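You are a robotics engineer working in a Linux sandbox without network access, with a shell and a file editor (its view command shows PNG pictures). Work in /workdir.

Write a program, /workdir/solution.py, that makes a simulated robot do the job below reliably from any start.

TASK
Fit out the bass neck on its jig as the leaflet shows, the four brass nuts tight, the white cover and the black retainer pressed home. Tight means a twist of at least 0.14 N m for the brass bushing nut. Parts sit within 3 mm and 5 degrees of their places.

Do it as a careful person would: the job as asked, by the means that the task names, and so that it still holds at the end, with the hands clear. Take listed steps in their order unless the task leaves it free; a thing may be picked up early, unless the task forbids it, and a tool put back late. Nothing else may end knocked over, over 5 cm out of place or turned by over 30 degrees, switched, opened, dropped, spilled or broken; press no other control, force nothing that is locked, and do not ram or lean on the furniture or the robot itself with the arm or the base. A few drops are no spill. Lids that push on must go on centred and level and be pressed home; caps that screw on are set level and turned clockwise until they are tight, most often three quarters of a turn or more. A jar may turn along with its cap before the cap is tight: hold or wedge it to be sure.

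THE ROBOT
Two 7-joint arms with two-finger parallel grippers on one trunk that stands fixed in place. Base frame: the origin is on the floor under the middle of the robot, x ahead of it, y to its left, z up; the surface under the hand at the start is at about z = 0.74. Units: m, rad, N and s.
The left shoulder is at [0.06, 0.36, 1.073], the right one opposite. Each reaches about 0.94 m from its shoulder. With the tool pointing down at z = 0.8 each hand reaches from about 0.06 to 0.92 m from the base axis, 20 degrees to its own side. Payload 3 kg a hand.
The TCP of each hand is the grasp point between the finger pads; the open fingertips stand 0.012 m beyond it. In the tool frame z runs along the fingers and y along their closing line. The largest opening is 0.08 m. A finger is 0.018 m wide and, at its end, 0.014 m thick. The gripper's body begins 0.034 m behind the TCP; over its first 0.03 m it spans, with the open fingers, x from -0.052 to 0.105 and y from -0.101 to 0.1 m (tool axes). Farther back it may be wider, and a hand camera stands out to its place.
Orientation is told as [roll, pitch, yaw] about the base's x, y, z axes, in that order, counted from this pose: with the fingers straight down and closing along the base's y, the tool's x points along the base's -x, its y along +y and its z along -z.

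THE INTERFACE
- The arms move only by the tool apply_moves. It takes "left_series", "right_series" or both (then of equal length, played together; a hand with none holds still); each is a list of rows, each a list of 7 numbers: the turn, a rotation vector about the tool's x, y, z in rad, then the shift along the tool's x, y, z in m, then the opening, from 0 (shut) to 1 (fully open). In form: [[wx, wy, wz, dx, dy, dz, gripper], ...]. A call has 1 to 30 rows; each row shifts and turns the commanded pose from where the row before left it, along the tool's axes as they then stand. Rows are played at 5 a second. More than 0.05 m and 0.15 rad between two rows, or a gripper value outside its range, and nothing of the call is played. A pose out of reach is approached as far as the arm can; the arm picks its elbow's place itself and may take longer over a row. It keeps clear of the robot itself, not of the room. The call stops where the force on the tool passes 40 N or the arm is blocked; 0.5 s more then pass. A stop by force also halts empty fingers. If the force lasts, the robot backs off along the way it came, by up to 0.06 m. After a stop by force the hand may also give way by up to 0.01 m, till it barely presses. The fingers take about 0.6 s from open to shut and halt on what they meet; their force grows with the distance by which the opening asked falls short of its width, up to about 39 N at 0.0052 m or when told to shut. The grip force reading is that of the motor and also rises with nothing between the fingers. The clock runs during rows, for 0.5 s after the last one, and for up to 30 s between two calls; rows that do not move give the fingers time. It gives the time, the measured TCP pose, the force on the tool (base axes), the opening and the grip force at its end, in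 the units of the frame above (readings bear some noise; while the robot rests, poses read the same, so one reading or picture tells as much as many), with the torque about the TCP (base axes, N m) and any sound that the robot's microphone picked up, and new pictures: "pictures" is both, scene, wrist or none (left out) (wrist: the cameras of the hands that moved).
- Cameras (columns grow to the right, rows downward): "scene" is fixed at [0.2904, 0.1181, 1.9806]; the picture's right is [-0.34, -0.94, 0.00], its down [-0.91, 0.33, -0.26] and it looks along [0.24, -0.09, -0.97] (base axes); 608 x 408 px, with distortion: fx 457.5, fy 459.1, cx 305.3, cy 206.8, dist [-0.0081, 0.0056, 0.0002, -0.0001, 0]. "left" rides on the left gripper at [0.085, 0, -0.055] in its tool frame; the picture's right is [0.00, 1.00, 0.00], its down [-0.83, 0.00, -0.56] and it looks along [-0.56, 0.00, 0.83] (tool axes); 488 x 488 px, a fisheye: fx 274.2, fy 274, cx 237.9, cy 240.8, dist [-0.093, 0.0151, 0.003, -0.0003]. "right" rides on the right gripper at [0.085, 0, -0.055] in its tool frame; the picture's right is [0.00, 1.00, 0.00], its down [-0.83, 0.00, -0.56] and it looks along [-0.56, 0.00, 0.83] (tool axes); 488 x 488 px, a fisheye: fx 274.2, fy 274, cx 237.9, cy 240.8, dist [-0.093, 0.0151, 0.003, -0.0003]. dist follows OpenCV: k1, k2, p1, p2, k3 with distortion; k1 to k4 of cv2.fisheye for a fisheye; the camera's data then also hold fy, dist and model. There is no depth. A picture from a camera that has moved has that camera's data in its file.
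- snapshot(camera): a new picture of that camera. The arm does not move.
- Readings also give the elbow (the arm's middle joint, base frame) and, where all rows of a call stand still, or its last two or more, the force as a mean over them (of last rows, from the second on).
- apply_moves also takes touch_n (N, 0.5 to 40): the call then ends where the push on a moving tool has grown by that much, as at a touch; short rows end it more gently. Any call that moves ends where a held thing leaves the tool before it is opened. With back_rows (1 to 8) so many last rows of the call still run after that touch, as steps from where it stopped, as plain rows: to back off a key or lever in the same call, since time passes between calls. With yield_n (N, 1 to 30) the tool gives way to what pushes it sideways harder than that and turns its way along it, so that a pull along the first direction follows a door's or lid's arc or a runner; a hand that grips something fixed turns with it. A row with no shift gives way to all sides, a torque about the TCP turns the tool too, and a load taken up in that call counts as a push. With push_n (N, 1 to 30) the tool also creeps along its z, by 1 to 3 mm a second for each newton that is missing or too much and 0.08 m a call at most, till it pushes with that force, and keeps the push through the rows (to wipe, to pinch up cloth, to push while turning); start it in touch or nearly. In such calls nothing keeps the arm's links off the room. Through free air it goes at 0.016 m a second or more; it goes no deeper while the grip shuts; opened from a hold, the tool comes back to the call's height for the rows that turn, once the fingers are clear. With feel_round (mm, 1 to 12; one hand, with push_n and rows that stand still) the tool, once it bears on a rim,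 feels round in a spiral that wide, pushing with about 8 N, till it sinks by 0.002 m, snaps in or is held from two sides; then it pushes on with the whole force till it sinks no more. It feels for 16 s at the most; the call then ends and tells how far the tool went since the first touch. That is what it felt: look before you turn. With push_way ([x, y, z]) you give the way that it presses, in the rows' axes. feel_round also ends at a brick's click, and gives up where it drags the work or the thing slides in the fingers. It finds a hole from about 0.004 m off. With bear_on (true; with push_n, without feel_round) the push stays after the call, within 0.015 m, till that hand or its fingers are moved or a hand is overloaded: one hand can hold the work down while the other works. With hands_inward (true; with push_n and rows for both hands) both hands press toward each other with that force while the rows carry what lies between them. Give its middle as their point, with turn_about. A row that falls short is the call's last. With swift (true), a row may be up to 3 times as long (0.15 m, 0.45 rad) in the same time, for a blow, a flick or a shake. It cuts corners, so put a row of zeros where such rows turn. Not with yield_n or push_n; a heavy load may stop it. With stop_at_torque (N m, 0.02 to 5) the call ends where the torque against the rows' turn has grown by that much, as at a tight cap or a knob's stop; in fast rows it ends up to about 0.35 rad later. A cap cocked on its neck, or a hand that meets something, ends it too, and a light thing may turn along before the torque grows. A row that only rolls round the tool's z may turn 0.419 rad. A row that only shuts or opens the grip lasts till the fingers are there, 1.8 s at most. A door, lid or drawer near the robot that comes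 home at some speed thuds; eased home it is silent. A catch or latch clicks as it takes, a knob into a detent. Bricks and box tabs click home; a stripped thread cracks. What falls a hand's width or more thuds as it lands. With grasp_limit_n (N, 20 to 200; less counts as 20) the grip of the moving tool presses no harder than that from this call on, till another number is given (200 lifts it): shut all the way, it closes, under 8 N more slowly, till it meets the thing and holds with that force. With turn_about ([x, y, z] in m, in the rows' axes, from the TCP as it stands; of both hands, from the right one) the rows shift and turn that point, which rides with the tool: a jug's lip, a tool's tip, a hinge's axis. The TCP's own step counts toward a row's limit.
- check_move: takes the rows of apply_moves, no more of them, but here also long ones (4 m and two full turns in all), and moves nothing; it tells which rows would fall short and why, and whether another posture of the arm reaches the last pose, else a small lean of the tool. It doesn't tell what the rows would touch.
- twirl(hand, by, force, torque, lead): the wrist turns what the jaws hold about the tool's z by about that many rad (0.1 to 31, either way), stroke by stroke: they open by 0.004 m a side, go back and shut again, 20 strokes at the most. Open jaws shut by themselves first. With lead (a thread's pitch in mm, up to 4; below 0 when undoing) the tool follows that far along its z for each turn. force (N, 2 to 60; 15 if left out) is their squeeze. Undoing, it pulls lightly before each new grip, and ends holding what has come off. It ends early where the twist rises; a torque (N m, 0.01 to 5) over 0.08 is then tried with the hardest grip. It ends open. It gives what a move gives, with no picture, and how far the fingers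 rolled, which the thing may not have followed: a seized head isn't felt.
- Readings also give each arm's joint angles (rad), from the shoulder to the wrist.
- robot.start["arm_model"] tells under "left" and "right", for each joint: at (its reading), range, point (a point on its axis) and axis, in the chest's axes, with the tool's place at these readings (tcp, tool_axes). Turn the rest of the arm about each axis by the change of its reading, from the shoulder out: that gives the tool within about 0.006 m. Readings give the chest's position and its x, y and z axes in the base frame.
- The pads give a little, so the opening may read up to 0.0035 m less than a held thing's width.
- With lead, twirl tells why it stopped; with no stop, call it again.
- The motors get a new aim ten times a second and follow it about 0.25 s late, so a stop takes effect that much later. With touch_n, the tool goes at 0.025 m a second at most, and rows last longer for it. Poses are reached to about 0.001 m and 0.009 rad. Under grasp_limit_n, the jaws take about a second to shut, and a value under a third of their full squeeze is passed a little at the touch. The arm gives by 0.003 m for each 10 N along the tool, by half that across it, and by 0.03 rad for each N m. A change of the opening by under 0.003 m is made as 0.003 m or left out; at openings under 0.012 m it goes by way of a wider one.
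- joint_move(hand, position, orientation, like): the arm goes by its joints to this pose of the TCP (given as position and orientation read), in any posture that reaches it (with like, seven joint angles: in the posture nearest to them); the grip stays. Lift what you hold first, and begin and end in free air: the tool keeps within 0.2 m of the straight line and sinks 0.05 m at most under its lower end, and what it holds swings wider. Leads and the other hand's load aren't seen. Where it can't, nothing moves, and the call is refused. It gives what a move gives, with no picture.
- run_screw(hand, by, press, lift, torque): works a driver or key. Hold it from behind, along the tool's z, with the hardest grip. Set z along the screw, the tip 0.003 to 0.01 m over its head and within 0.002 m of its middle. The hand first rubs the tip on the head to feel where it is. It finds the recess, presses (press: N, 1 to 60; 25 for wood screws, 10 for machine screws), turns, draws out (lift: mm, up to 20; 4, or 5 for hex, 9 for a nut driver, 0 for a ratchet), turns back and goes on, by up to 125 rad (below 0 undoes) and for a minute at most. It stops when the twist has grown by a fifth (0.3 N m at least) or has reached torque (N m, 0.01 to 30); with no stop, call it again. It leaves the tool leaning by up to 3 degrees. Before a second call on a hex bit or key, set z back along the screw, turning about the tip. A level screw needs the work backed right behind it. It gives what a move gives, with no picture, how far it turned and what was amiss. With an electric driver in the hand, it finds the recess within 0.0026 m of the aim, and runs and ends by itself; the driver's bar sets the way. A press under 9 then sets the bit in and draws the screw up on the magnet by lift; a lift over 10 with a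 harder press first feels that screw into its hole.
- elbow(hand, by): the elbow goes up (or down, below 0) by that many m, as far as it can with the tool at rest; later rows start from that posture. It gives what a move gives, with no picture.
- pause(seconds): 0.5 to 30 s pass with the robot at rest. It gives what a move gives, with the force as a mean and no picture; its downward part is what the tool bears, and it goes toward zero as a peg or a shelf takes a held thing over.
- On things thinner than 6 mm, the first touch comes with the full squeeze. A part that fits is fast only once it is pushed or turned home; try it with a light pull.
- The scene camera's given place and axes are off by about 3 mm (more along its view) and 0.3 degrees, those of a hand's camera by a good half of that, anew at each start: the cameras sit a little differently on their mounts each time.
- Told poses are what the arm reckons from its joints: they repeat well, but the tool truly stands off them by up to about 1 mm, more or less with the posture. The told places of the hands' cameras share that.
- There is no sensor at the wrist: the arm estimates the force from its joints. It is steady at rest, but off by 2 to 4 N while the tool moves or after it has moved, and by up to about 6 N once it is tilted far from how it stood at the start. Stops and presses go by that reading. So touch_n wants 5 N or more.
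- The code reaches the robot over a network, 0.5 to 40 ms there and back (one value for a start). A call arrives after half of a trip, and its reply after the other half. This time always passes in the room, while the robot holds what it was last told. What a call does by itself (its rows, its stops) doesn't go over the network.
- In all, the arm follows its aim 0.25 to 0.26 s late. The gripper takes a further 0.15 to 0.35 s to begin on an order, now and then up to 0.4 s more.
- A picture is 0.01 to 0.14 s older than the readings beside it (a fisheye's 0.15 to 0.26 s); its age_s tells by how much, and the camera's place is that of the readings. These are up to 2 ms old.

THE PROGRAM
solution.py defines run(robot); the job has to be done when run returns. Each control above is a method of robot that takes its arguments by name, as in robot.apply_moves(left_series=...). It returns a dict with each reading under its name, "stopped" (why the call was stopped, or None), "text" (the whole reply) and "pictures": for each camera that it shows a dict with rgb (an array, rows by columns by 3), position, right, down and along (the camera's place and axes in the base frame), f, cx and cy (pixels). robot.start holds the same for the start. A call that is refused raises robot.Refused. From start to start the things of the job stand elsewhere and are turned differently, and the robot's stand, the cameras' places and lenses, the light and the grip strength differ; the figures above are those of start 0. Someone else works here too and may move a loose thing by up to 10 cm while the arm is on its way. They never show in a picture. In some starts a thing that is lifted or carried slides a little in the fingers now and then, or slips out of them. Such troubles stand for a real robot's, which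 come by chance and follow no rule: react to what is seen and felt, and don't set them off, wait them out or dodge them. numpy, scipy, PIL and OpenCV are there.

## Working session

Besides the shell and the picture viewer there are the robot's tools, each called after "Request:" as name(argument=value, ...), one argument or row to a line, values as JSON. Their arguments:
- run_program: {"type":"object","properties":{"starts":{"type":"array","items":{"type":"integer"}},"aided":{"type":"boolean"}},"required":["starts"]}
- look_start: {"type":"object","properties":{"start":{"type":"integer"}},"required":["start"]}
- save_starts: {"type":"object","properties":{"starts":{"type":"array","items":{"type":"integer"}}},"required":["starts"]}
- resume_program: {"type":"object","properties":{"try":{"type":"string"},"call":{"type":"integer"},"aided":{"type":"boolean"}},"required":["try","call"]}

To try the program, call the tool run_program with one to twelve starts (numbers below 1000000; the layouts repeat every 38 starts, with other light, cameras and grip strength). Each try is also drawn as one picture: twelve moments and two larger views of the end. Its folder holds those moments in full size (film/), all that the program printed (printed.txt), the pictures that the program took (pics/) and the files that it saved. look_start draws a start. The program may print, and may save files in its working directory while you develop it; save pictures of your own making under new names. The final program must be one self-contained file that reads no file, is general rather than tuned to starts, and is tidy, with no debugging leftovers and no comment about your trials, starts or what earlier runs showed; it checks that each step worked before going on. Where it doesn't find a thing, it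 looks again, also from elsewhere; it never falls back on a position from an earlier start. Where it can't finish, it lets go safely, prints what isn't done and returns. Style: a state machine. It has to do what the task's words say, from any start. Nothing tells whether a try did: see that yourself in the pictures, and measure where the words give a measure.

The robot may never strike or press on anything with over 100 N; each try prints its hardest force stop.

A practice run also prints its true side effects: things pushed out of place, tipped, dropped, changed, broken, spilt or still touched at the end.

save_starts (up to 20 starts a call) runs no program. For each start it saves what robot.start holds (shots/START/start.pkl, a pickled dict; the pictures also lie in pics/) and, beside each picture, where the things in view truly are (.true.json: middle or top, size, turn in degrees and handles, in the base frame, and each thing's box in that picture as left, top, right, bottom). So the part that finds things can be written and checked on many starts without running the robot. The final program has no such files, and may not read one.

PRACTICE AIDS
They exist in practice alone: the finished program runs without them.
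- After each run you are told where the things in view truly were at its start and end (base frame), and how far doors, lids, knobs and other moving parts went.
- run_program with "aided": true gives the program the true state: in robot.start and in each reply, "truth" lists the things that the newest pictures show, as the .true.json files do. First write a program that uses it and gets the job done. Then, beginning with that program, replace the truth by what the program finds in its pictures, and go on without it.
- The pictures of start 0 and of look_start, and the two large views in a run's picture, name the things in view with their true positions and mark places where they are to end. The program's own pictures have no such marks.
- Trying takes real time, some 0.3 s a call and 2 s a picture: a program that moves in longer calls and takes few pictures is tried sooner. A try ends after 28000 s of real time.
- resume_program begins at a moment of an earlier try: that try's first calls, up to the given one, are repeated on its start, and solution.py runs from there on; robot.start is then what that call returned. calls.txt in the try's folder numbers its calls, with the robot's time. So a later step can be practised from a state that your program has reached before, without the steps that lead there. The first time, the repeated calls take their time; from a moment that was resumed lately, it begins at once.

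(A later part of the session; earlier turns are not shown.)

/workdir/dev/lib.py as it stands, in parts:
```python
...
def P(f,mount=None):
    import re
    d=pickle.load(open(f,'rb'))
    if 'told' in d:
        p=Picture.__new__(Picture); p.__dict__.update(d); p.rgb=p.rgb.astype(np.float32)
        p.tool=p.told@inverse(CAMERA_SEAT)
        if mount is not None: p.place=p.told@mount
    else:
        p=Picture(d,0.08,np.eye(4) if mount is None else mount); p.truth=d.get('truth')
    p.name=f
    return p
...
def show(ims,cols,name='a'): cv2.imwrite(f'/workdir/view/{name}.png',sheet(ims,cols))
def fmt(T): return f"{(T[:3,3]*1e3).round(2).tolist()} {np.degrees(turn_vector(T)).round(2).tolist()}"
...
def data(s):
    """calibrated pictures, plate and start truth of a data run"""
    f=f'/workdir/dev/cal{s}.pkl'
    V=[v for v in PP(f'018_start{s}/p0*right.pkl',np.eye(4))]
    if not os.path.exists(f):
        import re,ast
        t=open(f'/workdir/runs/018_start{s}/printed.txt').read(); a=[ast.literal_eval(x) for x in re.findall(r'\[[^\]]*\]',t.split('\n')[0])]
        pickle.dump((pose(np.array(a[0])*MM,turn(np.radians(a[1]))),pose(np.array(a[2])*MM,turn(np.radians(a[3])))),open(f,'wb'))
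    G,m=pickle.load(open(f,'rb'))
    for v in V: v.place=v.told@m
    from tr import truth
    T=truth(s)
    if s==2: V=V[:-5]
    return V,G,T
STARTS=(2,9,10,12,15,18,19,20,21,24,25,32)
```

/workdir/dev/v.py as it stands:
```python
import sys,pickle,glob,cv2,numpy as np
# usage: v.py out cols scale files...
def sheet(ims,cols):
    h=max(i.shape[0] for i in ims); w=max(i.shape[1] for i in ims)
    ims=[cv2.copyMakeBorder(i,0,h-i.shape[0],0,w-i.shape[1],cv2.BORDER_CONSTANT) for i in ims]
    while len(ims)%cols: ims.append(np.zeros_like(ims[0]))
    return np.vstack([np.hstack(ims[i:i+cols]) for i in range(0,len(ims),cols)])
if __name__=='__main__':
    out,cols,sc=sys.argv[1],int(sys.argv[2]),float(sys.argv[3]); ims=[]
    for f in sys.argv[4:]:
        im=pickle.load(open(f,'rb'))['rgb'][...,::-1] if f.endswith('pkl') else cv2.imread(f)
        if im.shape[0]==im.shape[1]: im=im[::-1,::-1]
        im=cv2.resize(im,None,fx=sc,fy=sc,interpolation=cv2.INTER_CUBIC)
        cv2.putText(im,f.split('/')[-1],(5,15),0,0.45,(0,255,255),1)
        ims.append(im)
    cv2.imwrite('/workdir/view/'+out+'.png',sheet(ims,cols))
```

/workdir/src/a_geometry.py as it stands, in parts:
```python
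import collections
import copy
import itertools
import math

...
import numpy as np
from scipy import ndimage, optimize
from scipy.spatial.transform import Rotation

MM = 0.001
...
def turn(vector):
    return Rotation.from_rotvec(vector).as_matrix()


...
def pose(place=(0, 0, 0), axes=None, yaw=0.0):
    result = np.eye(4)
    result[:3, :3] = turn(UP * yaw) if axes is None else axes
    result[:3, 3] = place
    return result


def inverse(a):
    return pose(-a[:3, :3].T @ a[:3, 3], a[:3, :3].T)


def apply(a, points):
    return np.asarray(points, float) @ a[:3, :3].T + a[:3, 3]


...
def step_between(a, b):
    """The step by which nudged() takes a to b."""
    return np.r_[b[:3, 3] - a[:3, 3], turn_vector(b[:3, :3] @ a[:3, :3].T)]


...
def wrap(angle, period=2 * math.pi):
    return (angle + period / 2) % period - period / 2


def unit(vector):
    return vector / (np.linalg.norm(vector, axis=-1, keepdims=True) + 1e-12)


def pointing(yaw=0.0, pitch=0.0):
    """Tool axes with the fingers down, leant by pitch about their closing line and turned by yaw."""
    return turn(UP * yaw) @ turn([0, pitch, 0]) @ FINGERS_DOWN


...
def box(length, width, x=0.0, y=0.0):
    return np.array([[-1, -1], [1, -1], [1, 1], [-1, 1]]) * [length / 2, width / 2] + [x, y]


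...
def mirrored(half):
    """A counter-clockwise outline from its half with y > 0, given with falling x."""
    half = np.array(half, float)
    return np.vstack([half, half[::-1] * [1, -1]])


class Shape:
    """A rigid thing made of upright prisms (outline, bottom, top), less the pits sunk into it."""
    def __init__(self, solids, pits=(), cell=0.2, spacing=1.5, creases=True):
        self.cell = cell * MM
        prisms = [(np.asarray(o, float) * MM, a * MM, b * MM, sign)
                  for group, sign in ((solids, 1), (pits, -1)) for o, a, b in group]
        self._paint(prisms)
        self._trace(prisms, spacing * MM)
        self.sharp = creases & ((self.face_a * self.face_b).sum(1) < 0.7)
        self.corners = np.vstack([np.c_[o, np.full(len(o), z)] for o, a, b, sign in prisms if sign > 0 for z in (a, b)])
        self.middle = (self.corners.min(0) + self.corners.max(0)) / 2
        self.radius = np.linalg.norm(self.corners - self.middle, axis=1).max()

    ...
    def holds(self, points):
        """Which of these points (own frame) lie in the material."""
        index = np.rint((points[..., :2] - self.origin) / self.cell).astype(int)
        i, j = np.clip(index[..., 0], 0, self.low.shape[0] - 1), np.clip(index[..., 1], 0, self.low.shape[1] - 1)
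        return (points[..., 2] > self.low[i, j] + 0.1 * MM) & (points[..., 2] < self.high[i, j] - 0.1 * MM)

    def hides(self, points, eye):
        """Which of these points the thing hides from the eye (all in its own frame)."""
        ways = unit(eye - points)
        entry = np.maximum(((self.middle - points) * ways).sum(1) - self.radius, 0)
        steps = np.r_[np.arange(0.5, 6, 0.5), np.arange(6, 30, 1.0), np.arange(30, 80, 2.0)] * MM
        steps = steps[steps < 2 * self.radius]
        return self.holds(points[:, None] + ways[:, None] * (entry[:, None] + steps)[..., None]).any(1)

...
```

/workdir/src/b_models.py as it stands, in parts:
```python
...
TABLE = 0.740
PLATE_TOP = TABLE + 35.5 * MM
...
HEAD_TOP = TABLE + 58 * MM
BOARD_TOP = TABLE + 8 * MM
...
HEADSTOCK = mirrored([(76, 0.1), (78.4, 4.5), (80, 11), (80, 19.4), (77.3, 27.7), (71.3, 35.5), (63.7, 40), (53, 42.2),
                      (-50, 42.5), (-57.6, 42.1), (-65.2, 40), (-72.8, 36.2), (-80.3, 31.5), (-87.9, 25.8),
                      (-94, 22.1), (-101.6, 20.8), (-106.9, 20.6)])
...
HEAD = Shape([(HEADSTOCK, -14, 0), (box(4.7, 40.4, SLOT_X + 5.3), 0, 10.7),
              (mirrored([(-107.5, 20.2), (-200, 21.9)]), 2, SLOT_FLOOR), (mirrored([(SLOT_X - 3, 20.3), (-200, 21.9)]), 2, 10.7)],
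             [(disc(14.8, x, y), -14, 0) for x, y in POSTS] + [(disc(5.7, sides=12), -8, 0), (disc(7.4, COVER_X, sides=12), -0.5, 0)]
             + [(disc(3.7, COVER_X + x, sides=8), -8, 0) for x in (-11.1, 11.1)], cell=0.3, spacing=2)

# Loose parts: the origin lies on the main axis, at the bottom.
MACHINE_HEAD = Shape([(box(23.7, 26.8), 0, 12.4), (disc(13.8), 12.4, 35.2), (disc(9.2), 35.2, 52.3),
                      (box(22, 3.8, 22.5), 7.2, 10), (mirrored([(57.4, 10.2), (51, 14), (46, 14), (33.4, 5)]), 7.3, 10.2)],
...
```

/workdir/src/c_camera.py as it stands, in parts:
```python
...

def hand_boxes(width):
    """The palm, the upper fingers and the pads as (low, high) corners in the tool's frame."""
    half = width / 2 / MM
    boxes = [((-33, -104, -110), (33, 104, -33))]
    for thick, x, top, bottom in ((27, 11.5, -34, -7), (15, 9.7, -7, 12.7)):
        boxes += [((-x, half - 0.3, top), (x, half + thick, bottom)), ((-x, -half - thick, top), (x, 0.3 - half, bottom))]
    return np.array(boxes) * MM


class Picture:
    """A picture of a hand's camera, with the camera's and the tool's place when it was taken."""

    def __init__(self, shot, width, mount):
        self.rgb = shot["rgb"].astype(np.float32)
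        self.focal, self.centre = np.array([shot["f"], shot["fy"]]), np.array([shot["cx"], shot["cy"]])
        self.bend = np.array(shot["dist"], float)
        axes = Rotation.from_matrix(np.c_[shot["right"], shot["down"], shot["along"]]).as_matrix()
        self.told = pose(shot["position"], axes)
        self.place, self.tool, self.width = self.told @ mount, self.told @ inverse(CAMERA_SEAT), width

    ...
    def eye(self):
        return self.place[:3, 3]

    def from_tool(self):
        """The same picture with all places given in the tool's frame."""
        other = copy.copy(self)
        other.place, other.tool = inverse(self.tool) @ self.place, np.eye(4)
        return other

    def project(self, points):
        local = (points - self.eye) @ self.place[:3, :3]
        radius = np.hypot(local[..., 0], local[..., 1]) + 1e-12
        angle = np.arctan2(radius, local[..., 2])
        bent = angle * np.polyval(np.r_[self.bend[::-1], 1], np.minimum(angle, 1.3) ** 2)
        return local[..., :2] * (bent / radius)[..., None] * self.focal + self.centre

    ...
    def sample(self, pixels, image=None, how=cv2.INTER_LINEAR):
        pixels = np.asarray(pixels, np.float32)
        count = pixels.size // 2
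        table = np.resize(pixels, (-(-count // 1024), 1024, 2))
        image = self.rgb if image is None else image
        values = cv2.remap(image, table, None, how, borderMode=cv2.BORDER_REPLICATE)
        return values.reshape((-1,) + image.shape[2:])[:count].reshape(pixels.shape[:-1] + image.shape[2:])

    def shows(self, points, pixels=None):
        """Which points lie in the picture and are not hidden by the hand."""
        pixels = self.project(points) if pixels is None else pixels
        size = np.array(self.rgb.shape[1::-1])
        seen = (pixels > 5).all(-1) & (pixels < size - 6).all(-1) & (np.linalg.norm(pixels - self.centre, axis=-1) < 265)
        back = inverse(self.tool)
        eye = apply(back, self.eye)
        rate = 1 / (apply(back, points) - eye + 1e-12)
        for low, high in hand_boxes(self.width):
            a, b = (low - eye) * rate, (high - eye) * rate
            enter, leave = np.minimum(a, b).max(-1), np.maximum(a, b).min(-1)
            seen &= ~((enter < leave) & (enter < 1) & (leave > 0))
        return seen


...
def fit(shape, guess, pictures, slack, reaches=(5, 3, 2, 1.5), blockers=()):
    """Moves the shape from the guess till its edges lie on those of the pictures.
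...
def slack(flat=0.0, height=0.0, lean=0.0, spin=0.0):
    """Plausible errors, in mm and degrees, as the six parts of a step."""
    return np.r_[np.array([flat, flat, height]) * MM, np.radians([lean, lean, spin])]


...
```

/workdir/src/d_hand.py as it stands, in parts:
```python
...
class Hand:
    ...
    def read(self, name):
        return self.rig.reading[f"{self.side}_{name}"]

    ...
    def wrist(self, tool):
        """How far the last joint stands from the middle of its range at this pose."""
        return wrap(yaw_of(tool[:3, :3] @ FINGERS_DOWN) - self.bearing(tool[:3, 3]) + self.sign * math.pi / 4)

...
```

View /workdir/view/a.png

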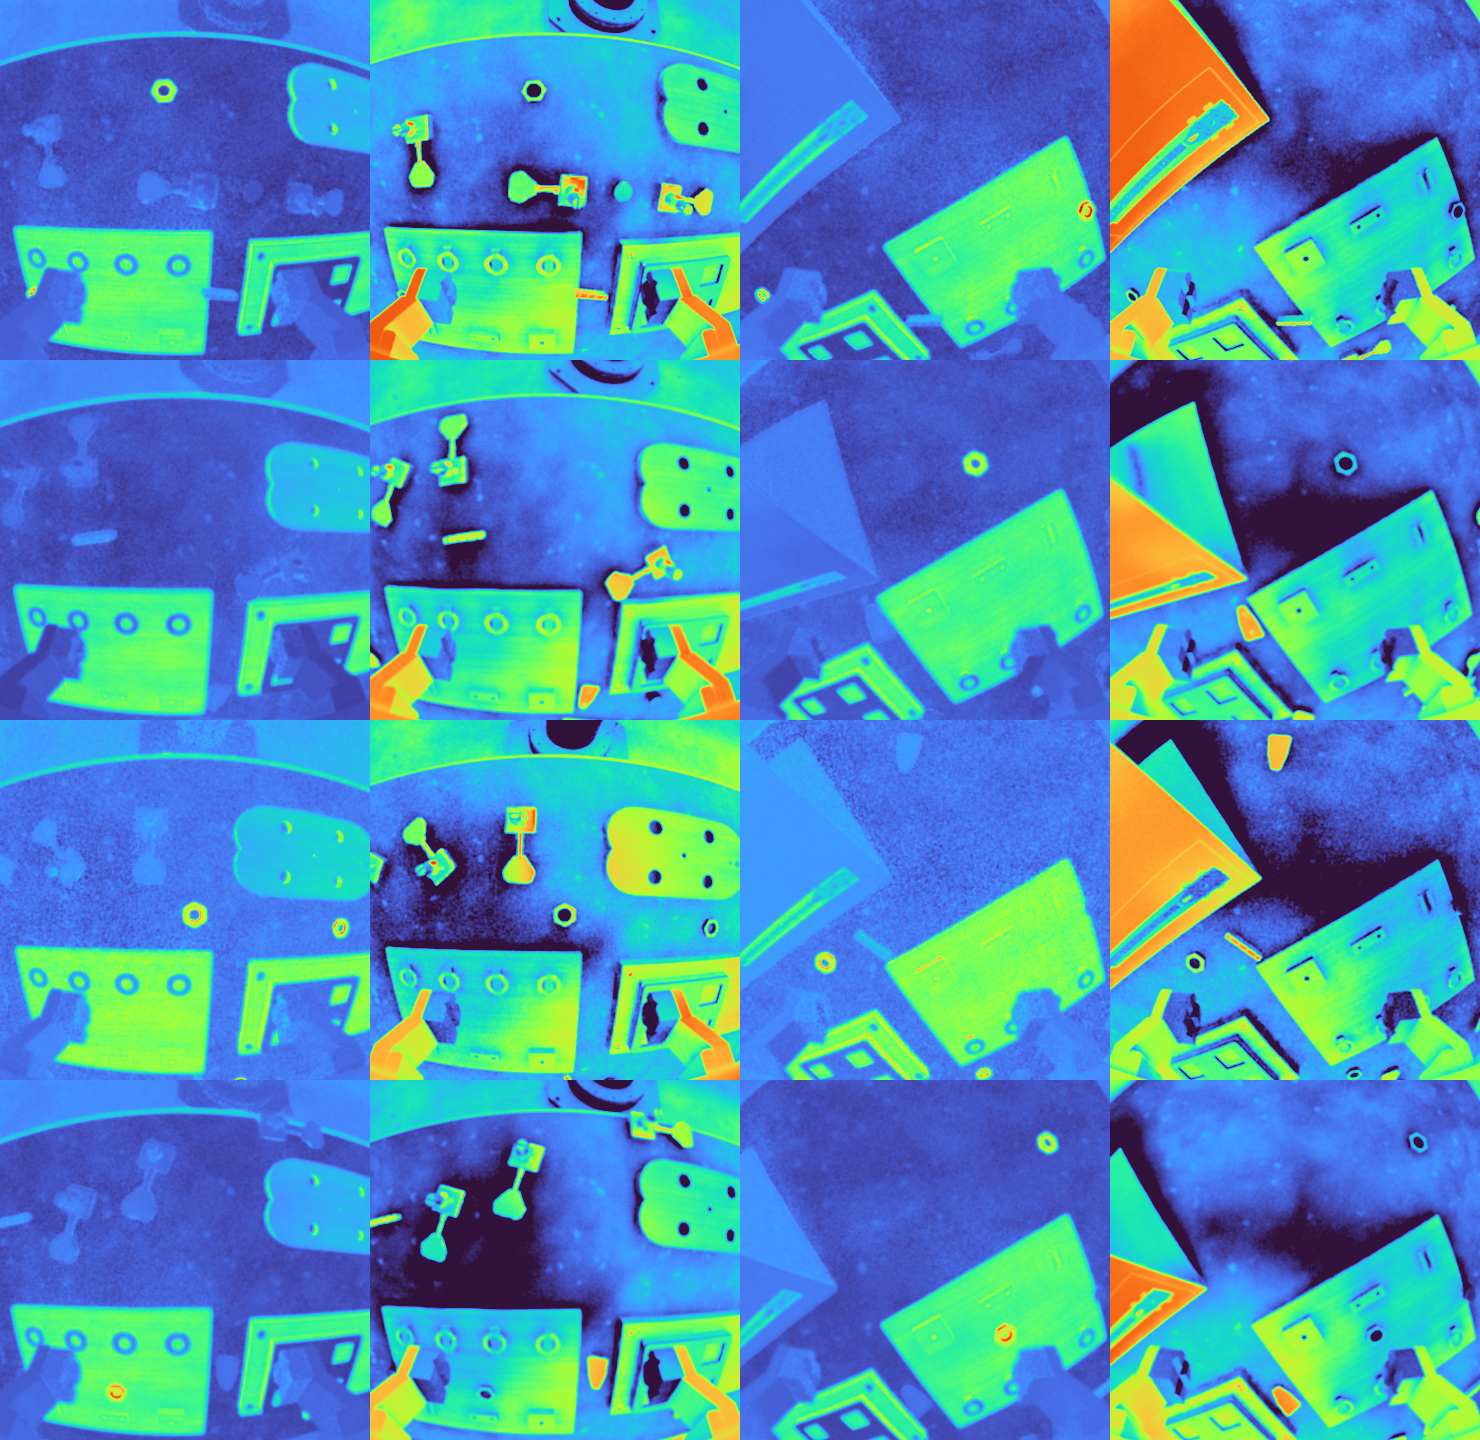

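```bash
cd /workdir && python3 - <<'E'
s=open('src/a_geometry.py').read()
s=s.replace("from scipy import ndimage, optimize\n","from scipy import ndimage, optimize, spatial\n")
s=s.replace("import copy\n","import copy\nimport functools\n")
s=s.replace('''        self.corners = np.vstack([np.c_[o, np.full(len(o), z)] for o, a, b, sign in prisms if sign > 0 for z in (a, b)])
''','''        self.solids = [np.vstack([np.c_[o, np.full(len(o), z)] for z in (a, b)]) for o, a, b, sign in prisms if sign > 0]
        self.corners = np.vstack(self.solids)
''')
s=s.replace('''def pointing(yaw''','''def turn_onto(a, b):
    """The least turn that takes the direction a to the direction b."""
    axis = np.cross(a, b)
    if np.linalg.norm(axis) < 1e-6:
        axis = 1e-9 * unit(np.cross(a, [0.0, 1.0, 0.0] if abs(a[1]) < 0.9 else [1.0, 0.0, 0.0]))
    return turn(axis / np.linalg.norm(axis) * math.atan2(np.linalg.norm(axis), a @ b))


def pointing(yaw''')
s=s.replace('''    def hides(self, points, eye):''','''    def filling(self, count):
        """Points spread evenly through the material."""
        points = np.random.default_rng(0).uniform(self.corners.min(0), self.corners.max(0), (40 * count, 3))
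        return points[self.holds(points)][:count]

    def hides(self, points, eye):''')
open('src/a_geometry.py','w').write(s)

s=open('src/b_models.py').read()
s=s.replace('''
# Loose parts:''','''NECK = Shape([(HEADSTOCK, -14, 0), (mirrored([(-107.5, 20.2), (-667, 30.5)]), -14, 12)], cell=1, spacing=6)
JIG_BASE = Shape([(box(700, 120, -272.5), -35.5, -18)], cell=2, spacing=50)
CRADLE = Shape([(box(32, 86, -590), -18, 30)], cell=2, spacing=50)

# The parts board: the origin lies in the middle of its top face. The leaflet's lies at the right end of its foot.
BOARD = Shape([(box(219.7, 169.6), -8, 0), (box(30, 30, -70, 52), 0, 11.5), (box(36, 11, 0, 52), 0, 8)]
              + [(box(4.5, 24, x, 52), 0, 5) for x in (65.5, 75.5)] + [(box(9, 29, x, -55), 0, 8) for x in (-78, -26, 26, 78)],
              cell=0.5, spacing=4)
LEAFLET = Shape([(box(440, 200 - 0.4 * z, -215, 100 + 0.2 * z), 0, z + 10) for z in range(0, 290, 10)], cell=10, spacing=500)

# Loose parts:''')
open('src/b_models.py','w').write(s)

s=open('src/c_camera.py').read()
a=s.index('def hand_boxes'); b=s.index('class Picture')
s=s[:a]+'''def finger_boxes(width):
    """The pads and the upper fingers as (low, high) corners in the tool's frame."""
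    half = width / 2 / MM
    one = np.array([((-9, half, -8), (9, half + 14, 12)), ((-10, half + 5, -16), (10, half + 20, -8)),
                    ((-10.5, half + 8, -34), (10.5, half + 27, -16))])
    return np.vstack([one, np.sort(one * [1, -1, 1], 1)]) * MM


# The palm, the box on its back, the camera and the wrist.
BODY_BOXES = np.array([((-19, -102, -105), (19, 102, -34)), ((-52, -17, -81), (-19, 17, -45)),
                       ((72, -14, -85), (107, 14, -50)), ((-48, -48, -210), (48, 48, -100))]) * MM


'''+s[b:]
s=s.replace('''        for low, high in hand_boxes(self.width):
            a, b = (low - eye) * rate, (high - eye) * rate''','''        for low, high in [*finger_boxes(self.width), BODY_BOXES[0]]:
            a, b = (low - 1.2 * MM - eye) * rate, (high + 1.2 * MM - eye) * rate''')
s=s.replace('''    def __init__(self, shot, width, mount):
        self.rgb = shot["rgb"].astype(np.float32)
''','''    def __init__(self, shot, width, mount, tint):
        self.rgb, self.tint = shot["rgb"].astype(np.float32), tint
''')
s=s.replace('''    def from_tool(self):''','''    @functools.cached_property
    def tones(self):
        """Lightness, warmth and greenness of each pixel, as logarithms, with the table's grey at zero."""
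        levels = np.log((cv2.GaussianBlur(self.rgb, (0, 0), 0.7) + 10) / self.tint).astype(np.float32)
        return cv2.transform(levels, np.array([[1 / 3, 1 / 3, 1 / 3], [1, 0, -1], [-0.5, 1, -0.5]]))

    @functools.cached_property
    def edge_maps(self):
        """For eight directions of the normal, how clear an edge lies near each pixel."""
        smooth = cv2.GaussianBlur(self.rgb, (0, 0), 0.8)
        across, down = (cv2.Sobel(smooth, cv2.CV_32F, k, 1 - k) / 8 for k in (1, 0))
        uu, vv, uv = (across ** 2).sum(2), (down ** 2).sum(2), (across * down).sum(2)
        angle, power = 0.5 * np.arctan2(2 * uv, uu - vv), np.hypot(uu - vv, 2 * uv)
        clear = power / (power + (2 + 0.04 * smooth.mean(2)) ** 2)
        clear *= power / (cv2.dilate(power, np.ones((3, 3), np.uint8)) + 1e-6)
        maps = [cv2.dilate(clear * np.cos(angle - k * math.pi / 8) ** 6, np.ones((3, 3), np.uint8)) for k in range(8)]
        return np.array([cv2.GaussianBlur(one, (0, 0), 0.9) for one in maps])

    def from_tool(self):''')
open('src/c_camera.py','w').write(s)

s=open('dev/lib.py').read()
s=s.replace("p=Picture(d,0.08,np.eye(4) if mount is None else mount)","p=Picture(d,0.08,np.eye(4) if mount is None else mount,None)")
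s=s.replace("    for v in V: v.place=v.told@m\n","    tint=table_tint(V[0].rgb)\n    for v in V: v.place=v.told@m; v.tint=tint\n")
open('dev/lib.py','w').write(s)
E
cat > src/e_scene.py <<'E'


# ---------------------------------------------------------------- the bench as a map

GREY, WOOD, PAINT, CLUTTER = range(4)


class Terrain:
    """The highest point over each square millimetre of the bench, and what sort of surface lies there."""

    CORNER, SIZE = np.array([0.1, -0.9]), (1200, 1900)

    def __init__(self):
        self.height, self.surface = np.full(self.SIZE, TABLE, np.float32), np.full(self.SIZE, GREY, np.uint8)

    def cells(self, points):
        index = np.rint((points[..., :2] - self.CORNER) / MM).astype(int)
        return np.clip(index[..., 0], 0, self.SIZE[0] - 1), np.clip(index[..., 1], 0, self.SIZE[1] - 1)

    def at(self, points):
        return self.height[self.cells(points)]

    def add(self, shape, place, surface=CLUTTER):
        for corners in shape.solids:
            points = apply(place, corners)
            rows, columns = self.cells(points)
            window = np.s_[rows.min():rows.max() + 1, columns.min():columns.max() + 1]
            mask = np.zeros(self.height[window].shape, np.uint8)
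            cv2.fillConvexPoly(mask, cv2.convexHull(np.c_[columns - columns.min(), rows - rows.min()].astype(np.int32)), 1)
            raised = (mask > 0) & (self.height[window] < points[:, 2].max())
            self.height[window][raised], self.surface[window][raised] = points[:, 2].max(), surface

    def grown(self, margin):
        """The same map with everything wider by the margin."""
        other, size = copy.copy(self), 2 * round(margin / MM) + 1
        other.height = cv2.dilate(self.height, cv2.getStructuringElement(cv2.MORPH_ELLIPSE, (size, size)))
        return other

    def hides(self, points, eye):
        ways, hidden = unit(eye - points), np.zeros(len(points), bool)
        for step in (2, 4, 6, 9, 12, 16, 21, 27, 34, 42, 52, 64, 80, 100, 130, 170):
            on_way = points + ways * step * MM
            hidden |= on_way[:, 2] < self.at(on_way) - 1 * MM
        return hidden


class Plan:
    """A grid over the bench on which pictures are laid as if they had been taken from straight above."""

    def __init__(self, low, high, cell):
        self.cell = cell
        self.flat = np.stack(np.meshgrid(*(np.arange(a, b, cell) for a, b in zip(low, high)), indexing="ij"), -1)

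    def tones(self, picture, height, terrain=None, farthest=0.6):
        """The picture's tones at each cell, and how well the picture shows that cell (0: not at all)."""
        points = np.dstack([self.flat, np.broadcast_to(height, self.flat.shape[:2])])
        distance = np.linalg.norm(points - picture.eye, axis=-1)
        seen = (distance < farthest) & (picture.eye[2] - points[..., 2] > 0.45 * distance)
        pixels = picture.project(points[seen])
        good = picture.shows(points[seen], pixels)
        if terrain:
            good &= ~terrain.hides(points[seen], picture.eye)
        seen[seen] = good
        tones = np.zeros(points.shape, np.float32)
        if good.any():
            tones[seen] = picture.sample(pixels[good], picture.tones)
        return tones, seen * (0.2 / distance) ** 2

    def blend(self, pictures, height):
        """The tones of all pictures together, and where any of them shows the bench."""
        tones, weights = (np.array(part) for part in zip(*(self.tones(picture, height) for picture in pictures)))
        return (tones * weights[..., None]).sum(0) / (weights.sum(0)[..., None] + 1e-9), weights.sum(0) > 0

    def disc(self, radius):
        size = 2 * round(radius / self.cell) + 1
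        return cv2.getStructuringElement(cv2.MORPH_ELLIPSE, (size, size))

    def patch(self, mask, closing, opening):
        """The places of the largest patch in the mask, once gaps are closed and thin bits taken off."""
        mask = cv2.morphologyEx(mask.astype(np.uint8), cv2.MORPH_CLOSE, self.disc(closing))
        labels, count = ndimage.label(cv2.morphologyEx(mask, cv2.MORPH_OPEN, self.disc(opening)))
        return self.flat[labels == 1 + np.bincount(labels.ravel())[1:].argmax()] if count else self.flat[:0, 0]


WHOLE_BENCH = Plan((0.2, -0.7), (1.15, 0.7), 3 * MM)


def table_tint(rgb):
    """The table's colour in a picture from high above, in which it is the commonest dark thing."""
    colours = cv2.blur(rgb.astype(np.float32), (5, 5))[100:300, 100:380].reshape(-1, 3) + 10
    return np.median(colours[colours.sum(1) < np.median(colours.sum(1))], 0) * 1.15


def frame_round(places, height):
    """The pose of the least rectangle round the places, with x along its length and to the robot's right."""
    middle, (length, width), angle = cv2.minAreaRect((places / MM).astype(np.float32))
    yaw = math.radians(angle if length > width else angle + 90)
    return pose([middle[0] * MM, middle[1] * MM, height], yaw=wrap(yaw + math.pi / 2, math.pi) - math.pi / 2)


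def spot_plate(pictures):
    """The rough pose of the jig's green plate, or None."""
    tones, _ = WHOLE_BENCH.blend(pictures, PLATE_TOP)
    places = WHOLE_BENCH.patch((tones[..., 2] > 0.14) & (tones[..., 1] < 0.35), 18 * MM, 12 * MM)
    return frame_round(places, PLATE_TOP) if len(places) > 400 else None


def best_fit(shape, guesses, pictures, loose, least):
    """The pose of the best supported fit from any of the guesses, or None."""
    fits = [fit(shape, guess, pictures, loose, (10, 8, 6, 4, 3, 2, 1.5)) for guess in guesses]
    best = max(fits, key=lambda one: one.support * (one.count > 50))
    return best.place if best.support > least and best.count > 50 else None


def nearest(pictures, spot, count):
    """Those of the pictures that show the spot best."""
    showing = [picture for picture in pictures if picture.shows(spot[None])[0]]
    return sorted(showing, key=lambda picture: np.linalg.norm(picture.eye - spot))[:count]


def find_neck(pictures):
    """The neck's pose, from its pink headstock, or None."""
    for height in (TABLE + 14 * MM, HEAD_TOP, HEAD_TOP + 20 * MM):
        tones, _ = WHOLE_BENCH.blend(pictures, height)
        places = WHOLE_BENCH.patch(tones[..., 2] < -0.22, 9 * MM, 12 * MM)
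        if len(places) > 500:
            rough = frame_round(places, height)
            guesses = [rough @ pose(yaw=yaw) @ pose([x * MM, 0, 0]) for yaw in (0, math.pi) for x in (4, 12)]
            neck = best_fit(HEAD, guesses, nearest(pictures, rough[:3, 3], 3), slack(6, 4, 2, 3), 0.35)
            if neck is not None:
                return neck
    return None


def find_board(pictures, jig):
    """The pose of the wooden parts board, or None."""
    tones, _ = WHOLE_BENCH.blend(pictures, BOARD_TOP)
    beside = apply(inverse(jig), np.dstack([WHOLE_BENCH.flat, tones[..., 0]]))[..., 0] > 85 * MM
    places = WHOLE_BENCH.patch(beside & (tones[..., 1] > 0.35) & (tones[..., 2] > -0.15), 3 * MM, 21 * MM)
    if len(places) < 1500:
        return None
    rough = frame_round(places, BOARD_TOP)
    return best_fit(BOARD, [rough, rough @ pose(yaw=math.pi)], nearest(pictures, rough[:3, 3], 5), slack(6, 0.5, 0, 3), 0.3)


def find_leaflet(pictures, jig):
    """The pose of the leaflet that leans behind the jig, from its white foot; at the worst, close behind the jig."""
    tones, _ = WHOLE_BENCH.blend(pictures, TABLE)
    behind = apply(inverse(jig), np.dstack([WHOLE_BENCH.flat, tones[..., 0]]))[..., 1] > 80 * MM
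    places = WHOLE_BENCH.patch(behind & (tones[..., 0] > 0.9) & (tones[..., 1] < 0.35), 0, 6 * MM)
    if len(places) < 500:
        return pose(apply(jig, [0.2, 0.11, TABLE - PLATE_TOP]), jig[:3, :3])
    ys = np.unique(places[:, 1])
    xs = np.array([places[places[:, 1] == y, 0].min() for y in ys])
    lines = [(np.abs(xs - slope * (ys - y) - x) < 4 * MM) for slope in np.arange(-0.3, 0.31, 0.015) for x, y in zip(xs[::4], ys[::4])]
    foot = max(lines, key=np.sum)
    slope, x = np.polyfit(ys[foot], xs[foot], 1)
    return pose([x + slope * ys[foot].min() - 2 * MM, ys[foot].min(), TABLE], yaw=-math.pi / 2 - math.atan(slope))


def find_table(pictures):
    """The least and greatest x and y of the dark table top."""
    tones, seen = WHOLE_BENCH.blend(pictures, TABLE)
    places = WHOLE_BENCH.patch(seen & (tones[..., 0] < 0.25) & (tones[..., 1] < 0.25), 0, 9 * MM)
    return np.percentile(places, 0.3, 0), np.percentile(places, 99.7, 0)
E
cat > dev/t1.py <<'E'
from lib import *
import time
ims=[]
for s in STARTS:
    V,G,T=data(s); S=V[:12]; t0=time.time()
    P0=spot_plate(V[:1]); N=find_neck(S); B=find_board(S,G); Lf=find_leaflet([V[0]]+V[6:12],G); tb=find_table([V[0]]+V[6:12])
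    tn=[t for t in T if t['name']=='bass neck'][0]; TN=pose(tn['centre'],yaw=math.radians(tn['yaw']))@pose([.2935,0,.001])
    print(s,'plate',(step_between(G,P0)[[0,1,5]]*[1e3,1e3,57]).round(1),'neck',None if N is None else (step_between(TN,N)*np.r_[[1e3]*3,[57]*3]).round(1),'board',None if B is None else fmt(inverse(G)@B),'leaf',fmt(inverse(G)@Lf),'tab',(tb[0]-G[:2,3]).round(3),(tb[1]-G[:2,3]).round(3),round(time.time()-t0,1))
    pickle.dump((N,B,Lf,tb),open(f'/workdir/dev/st{s}.pkl','wb'))
    to,_=WHOLE_BENCH.blend([V[0]]+V[6:12],TABLE); im=np.clip(np.dstack([to[...,0]-to[...,1]/2,to[...,0]+to[...,2],to[...,0]+to[...,1]/2])*90+70,0,255).astype(np.uint8)
    px=lambda Q:((Q[:,:2]-[.2,-.7])/.003)[:,::-1].astype(np.int32)
    for Sh,X in ((NECK,N),(BOARD,B),(LEAFLET,Lf),(JIG_BASE,G)):
        if X is not None: cv2.polylines(im,[px(apply(X,Sh.solids[0][:len(Sh.solids[0])//2]))],True,(0,0,255))
    a=px(np.array(tb)); cv2.rectangle(im,tuple(a[0].tolist()),tuple(a[1].tolist()),(0,255,0)); ims.append(im[::-1,::-1].copy())
show(ims,3)
E
cd dev && python3 t1.py
```

```text
2 plate [-2.2  0.5  0. ] neck [ 2.2 -0.2  1.3 -0.1 -0.2  0.5] board [227.69, 14.97, -27.64] [-0.0, 0.0, 0.1] leaf [82.04, 261.35, -35.5] [0.0, 0.0, 6.08] tab [-0.265 -0.61 ] [0.446 0.476] 2.9
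9 plate [-2.4 -0.6  0. ] neck [ 0.  -0.5  1.3  0.   0.3 -0.1] board [227.2, 14.73, -27.74] [-0.0, -0.0, -0.04] leaf [191.13, 244.82, -35.5] [0.0, 0.0, 5.08] tab [-0.263 -0.509] [0.427 0.484] 2.7
10 plate [-4.4 -2.6 -0.2] neck [ 1.1  0.5 -0.   0.1 -0.3  0.3] board [227.95, 14.48, -28.73] [0.0, -0.0, -0.09] leaf [150.4, 259.13, -35.5] [0.0, 0.0, -0.59] tab [-0.264 -0.51 ] [0.459 0.456] 2.8
12 plate [-2.1 -2.1 -0. ] neck [ 2.1 -0.7  1.  -0.4 -0.1  0.6] board [227.46, 14.97, -27.57] [-0.0, 0.0, 0.08] leaf [170.17, 254.42, -35.5] [0.0, 0.0, 7.74] tab [-0.265 -0.512] [0.473 0.484] 2.8
15 plate [-2.9 -2.1 -0.2] neck [ 1.3 -0.2  0.4  0.  -0.4  0.2] board [227.41, 14.58, -28.12] [-0.0, -0.0, -0.2] leaf [266.8, 235.86, -35.5] [0.0, 0.0, 4.86] tab [-0.262 -0.512] [0.431 0.481] 2.8
18 plate [-6.4 -4.1 -0.2] neck [ 2.5 -1.2  1.7  1.6  0.6 -1.4] board [239.62, 55.87, -30.14] [0.0, -0.0, 7.84] leaf [151.98, 229.8, -35.5] [0.0, 0.0, 1.08] tab [-0.264 -0.511] [0.45  0.464] 3.6
19 plate [0.7 0.1 0. ] neck [ 2.4 -0.4  1.  -0.3  0.3  0.2] board [227.26, 22.61, -27.4] [-0.0, -0.0, 0.0] leaf [94.34, 175.54, -35.5] [0.0, 0.0, -12.12] tab [-0.562 -0.613] [0.38  0.458] 3.7
20 plate [-1.6 -2.1  0. ] neck [-2.8  0.8  1.  -0.2  0.4 -0.1] board [227.42, 15.63, -28.21] [-0.0, 0.0, 0.14] leaf [216.48, 227.15, -35.5] [0.0, 0.0, 2.23] tab [-0.263 -0.511] [0.475 0.479] 3.4
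21 plate [-2.7 -1.8 -0.1] neck [ 2.8 -0.5  0.7 -0.1 -0.1  0.6] board [227.62, 14.39, -28.0] [-0.0, -0.0, -0.11] leaf [152.32, 216.01, -35.5] [0.0, 0.0, 4.76] tab [-0.265 -0.512] [0.434 0.484] 3.4
24 plate [-2.5 -1.  -0.1] neck [-0.7 -1.1  0.8  0.2  0.1 -0.4] board [227.77, 14.76, -28.15] [-0.0, -0.0, -0.04] leaf [230.86, 235.97, -35.5] [0.0, 0.0, 5.12] tab [-0.51  -0.621] [0.426 0.453] 3.6
25 plate [-0.3 -0.2 -0.1] neck [-1.3 -2.5  0.6  0.1 -0.4 -0.2] board [227.4, 14.49, -27.59] [-0.0, -0.0, -0.1] leaf [54.59, 190.7, -35.5] [0.0, 0.0, 4.74] tab [-0.512 -0.612] [0.427 0.471] 2.9
32 plate [-3.5 -3.1 -0. ] neck [-2.3  0.1  1.1 -0.2 -0.1 -0.2] board [227.61, 14.9, -27.78] [-0.0, -0.0, 0.06] leaf [153.22, 216.79, -35.5] [0.0, 0.0, 6.55] tab [-0.263 -0.51 ] [0.437 0.474] 3.0
```

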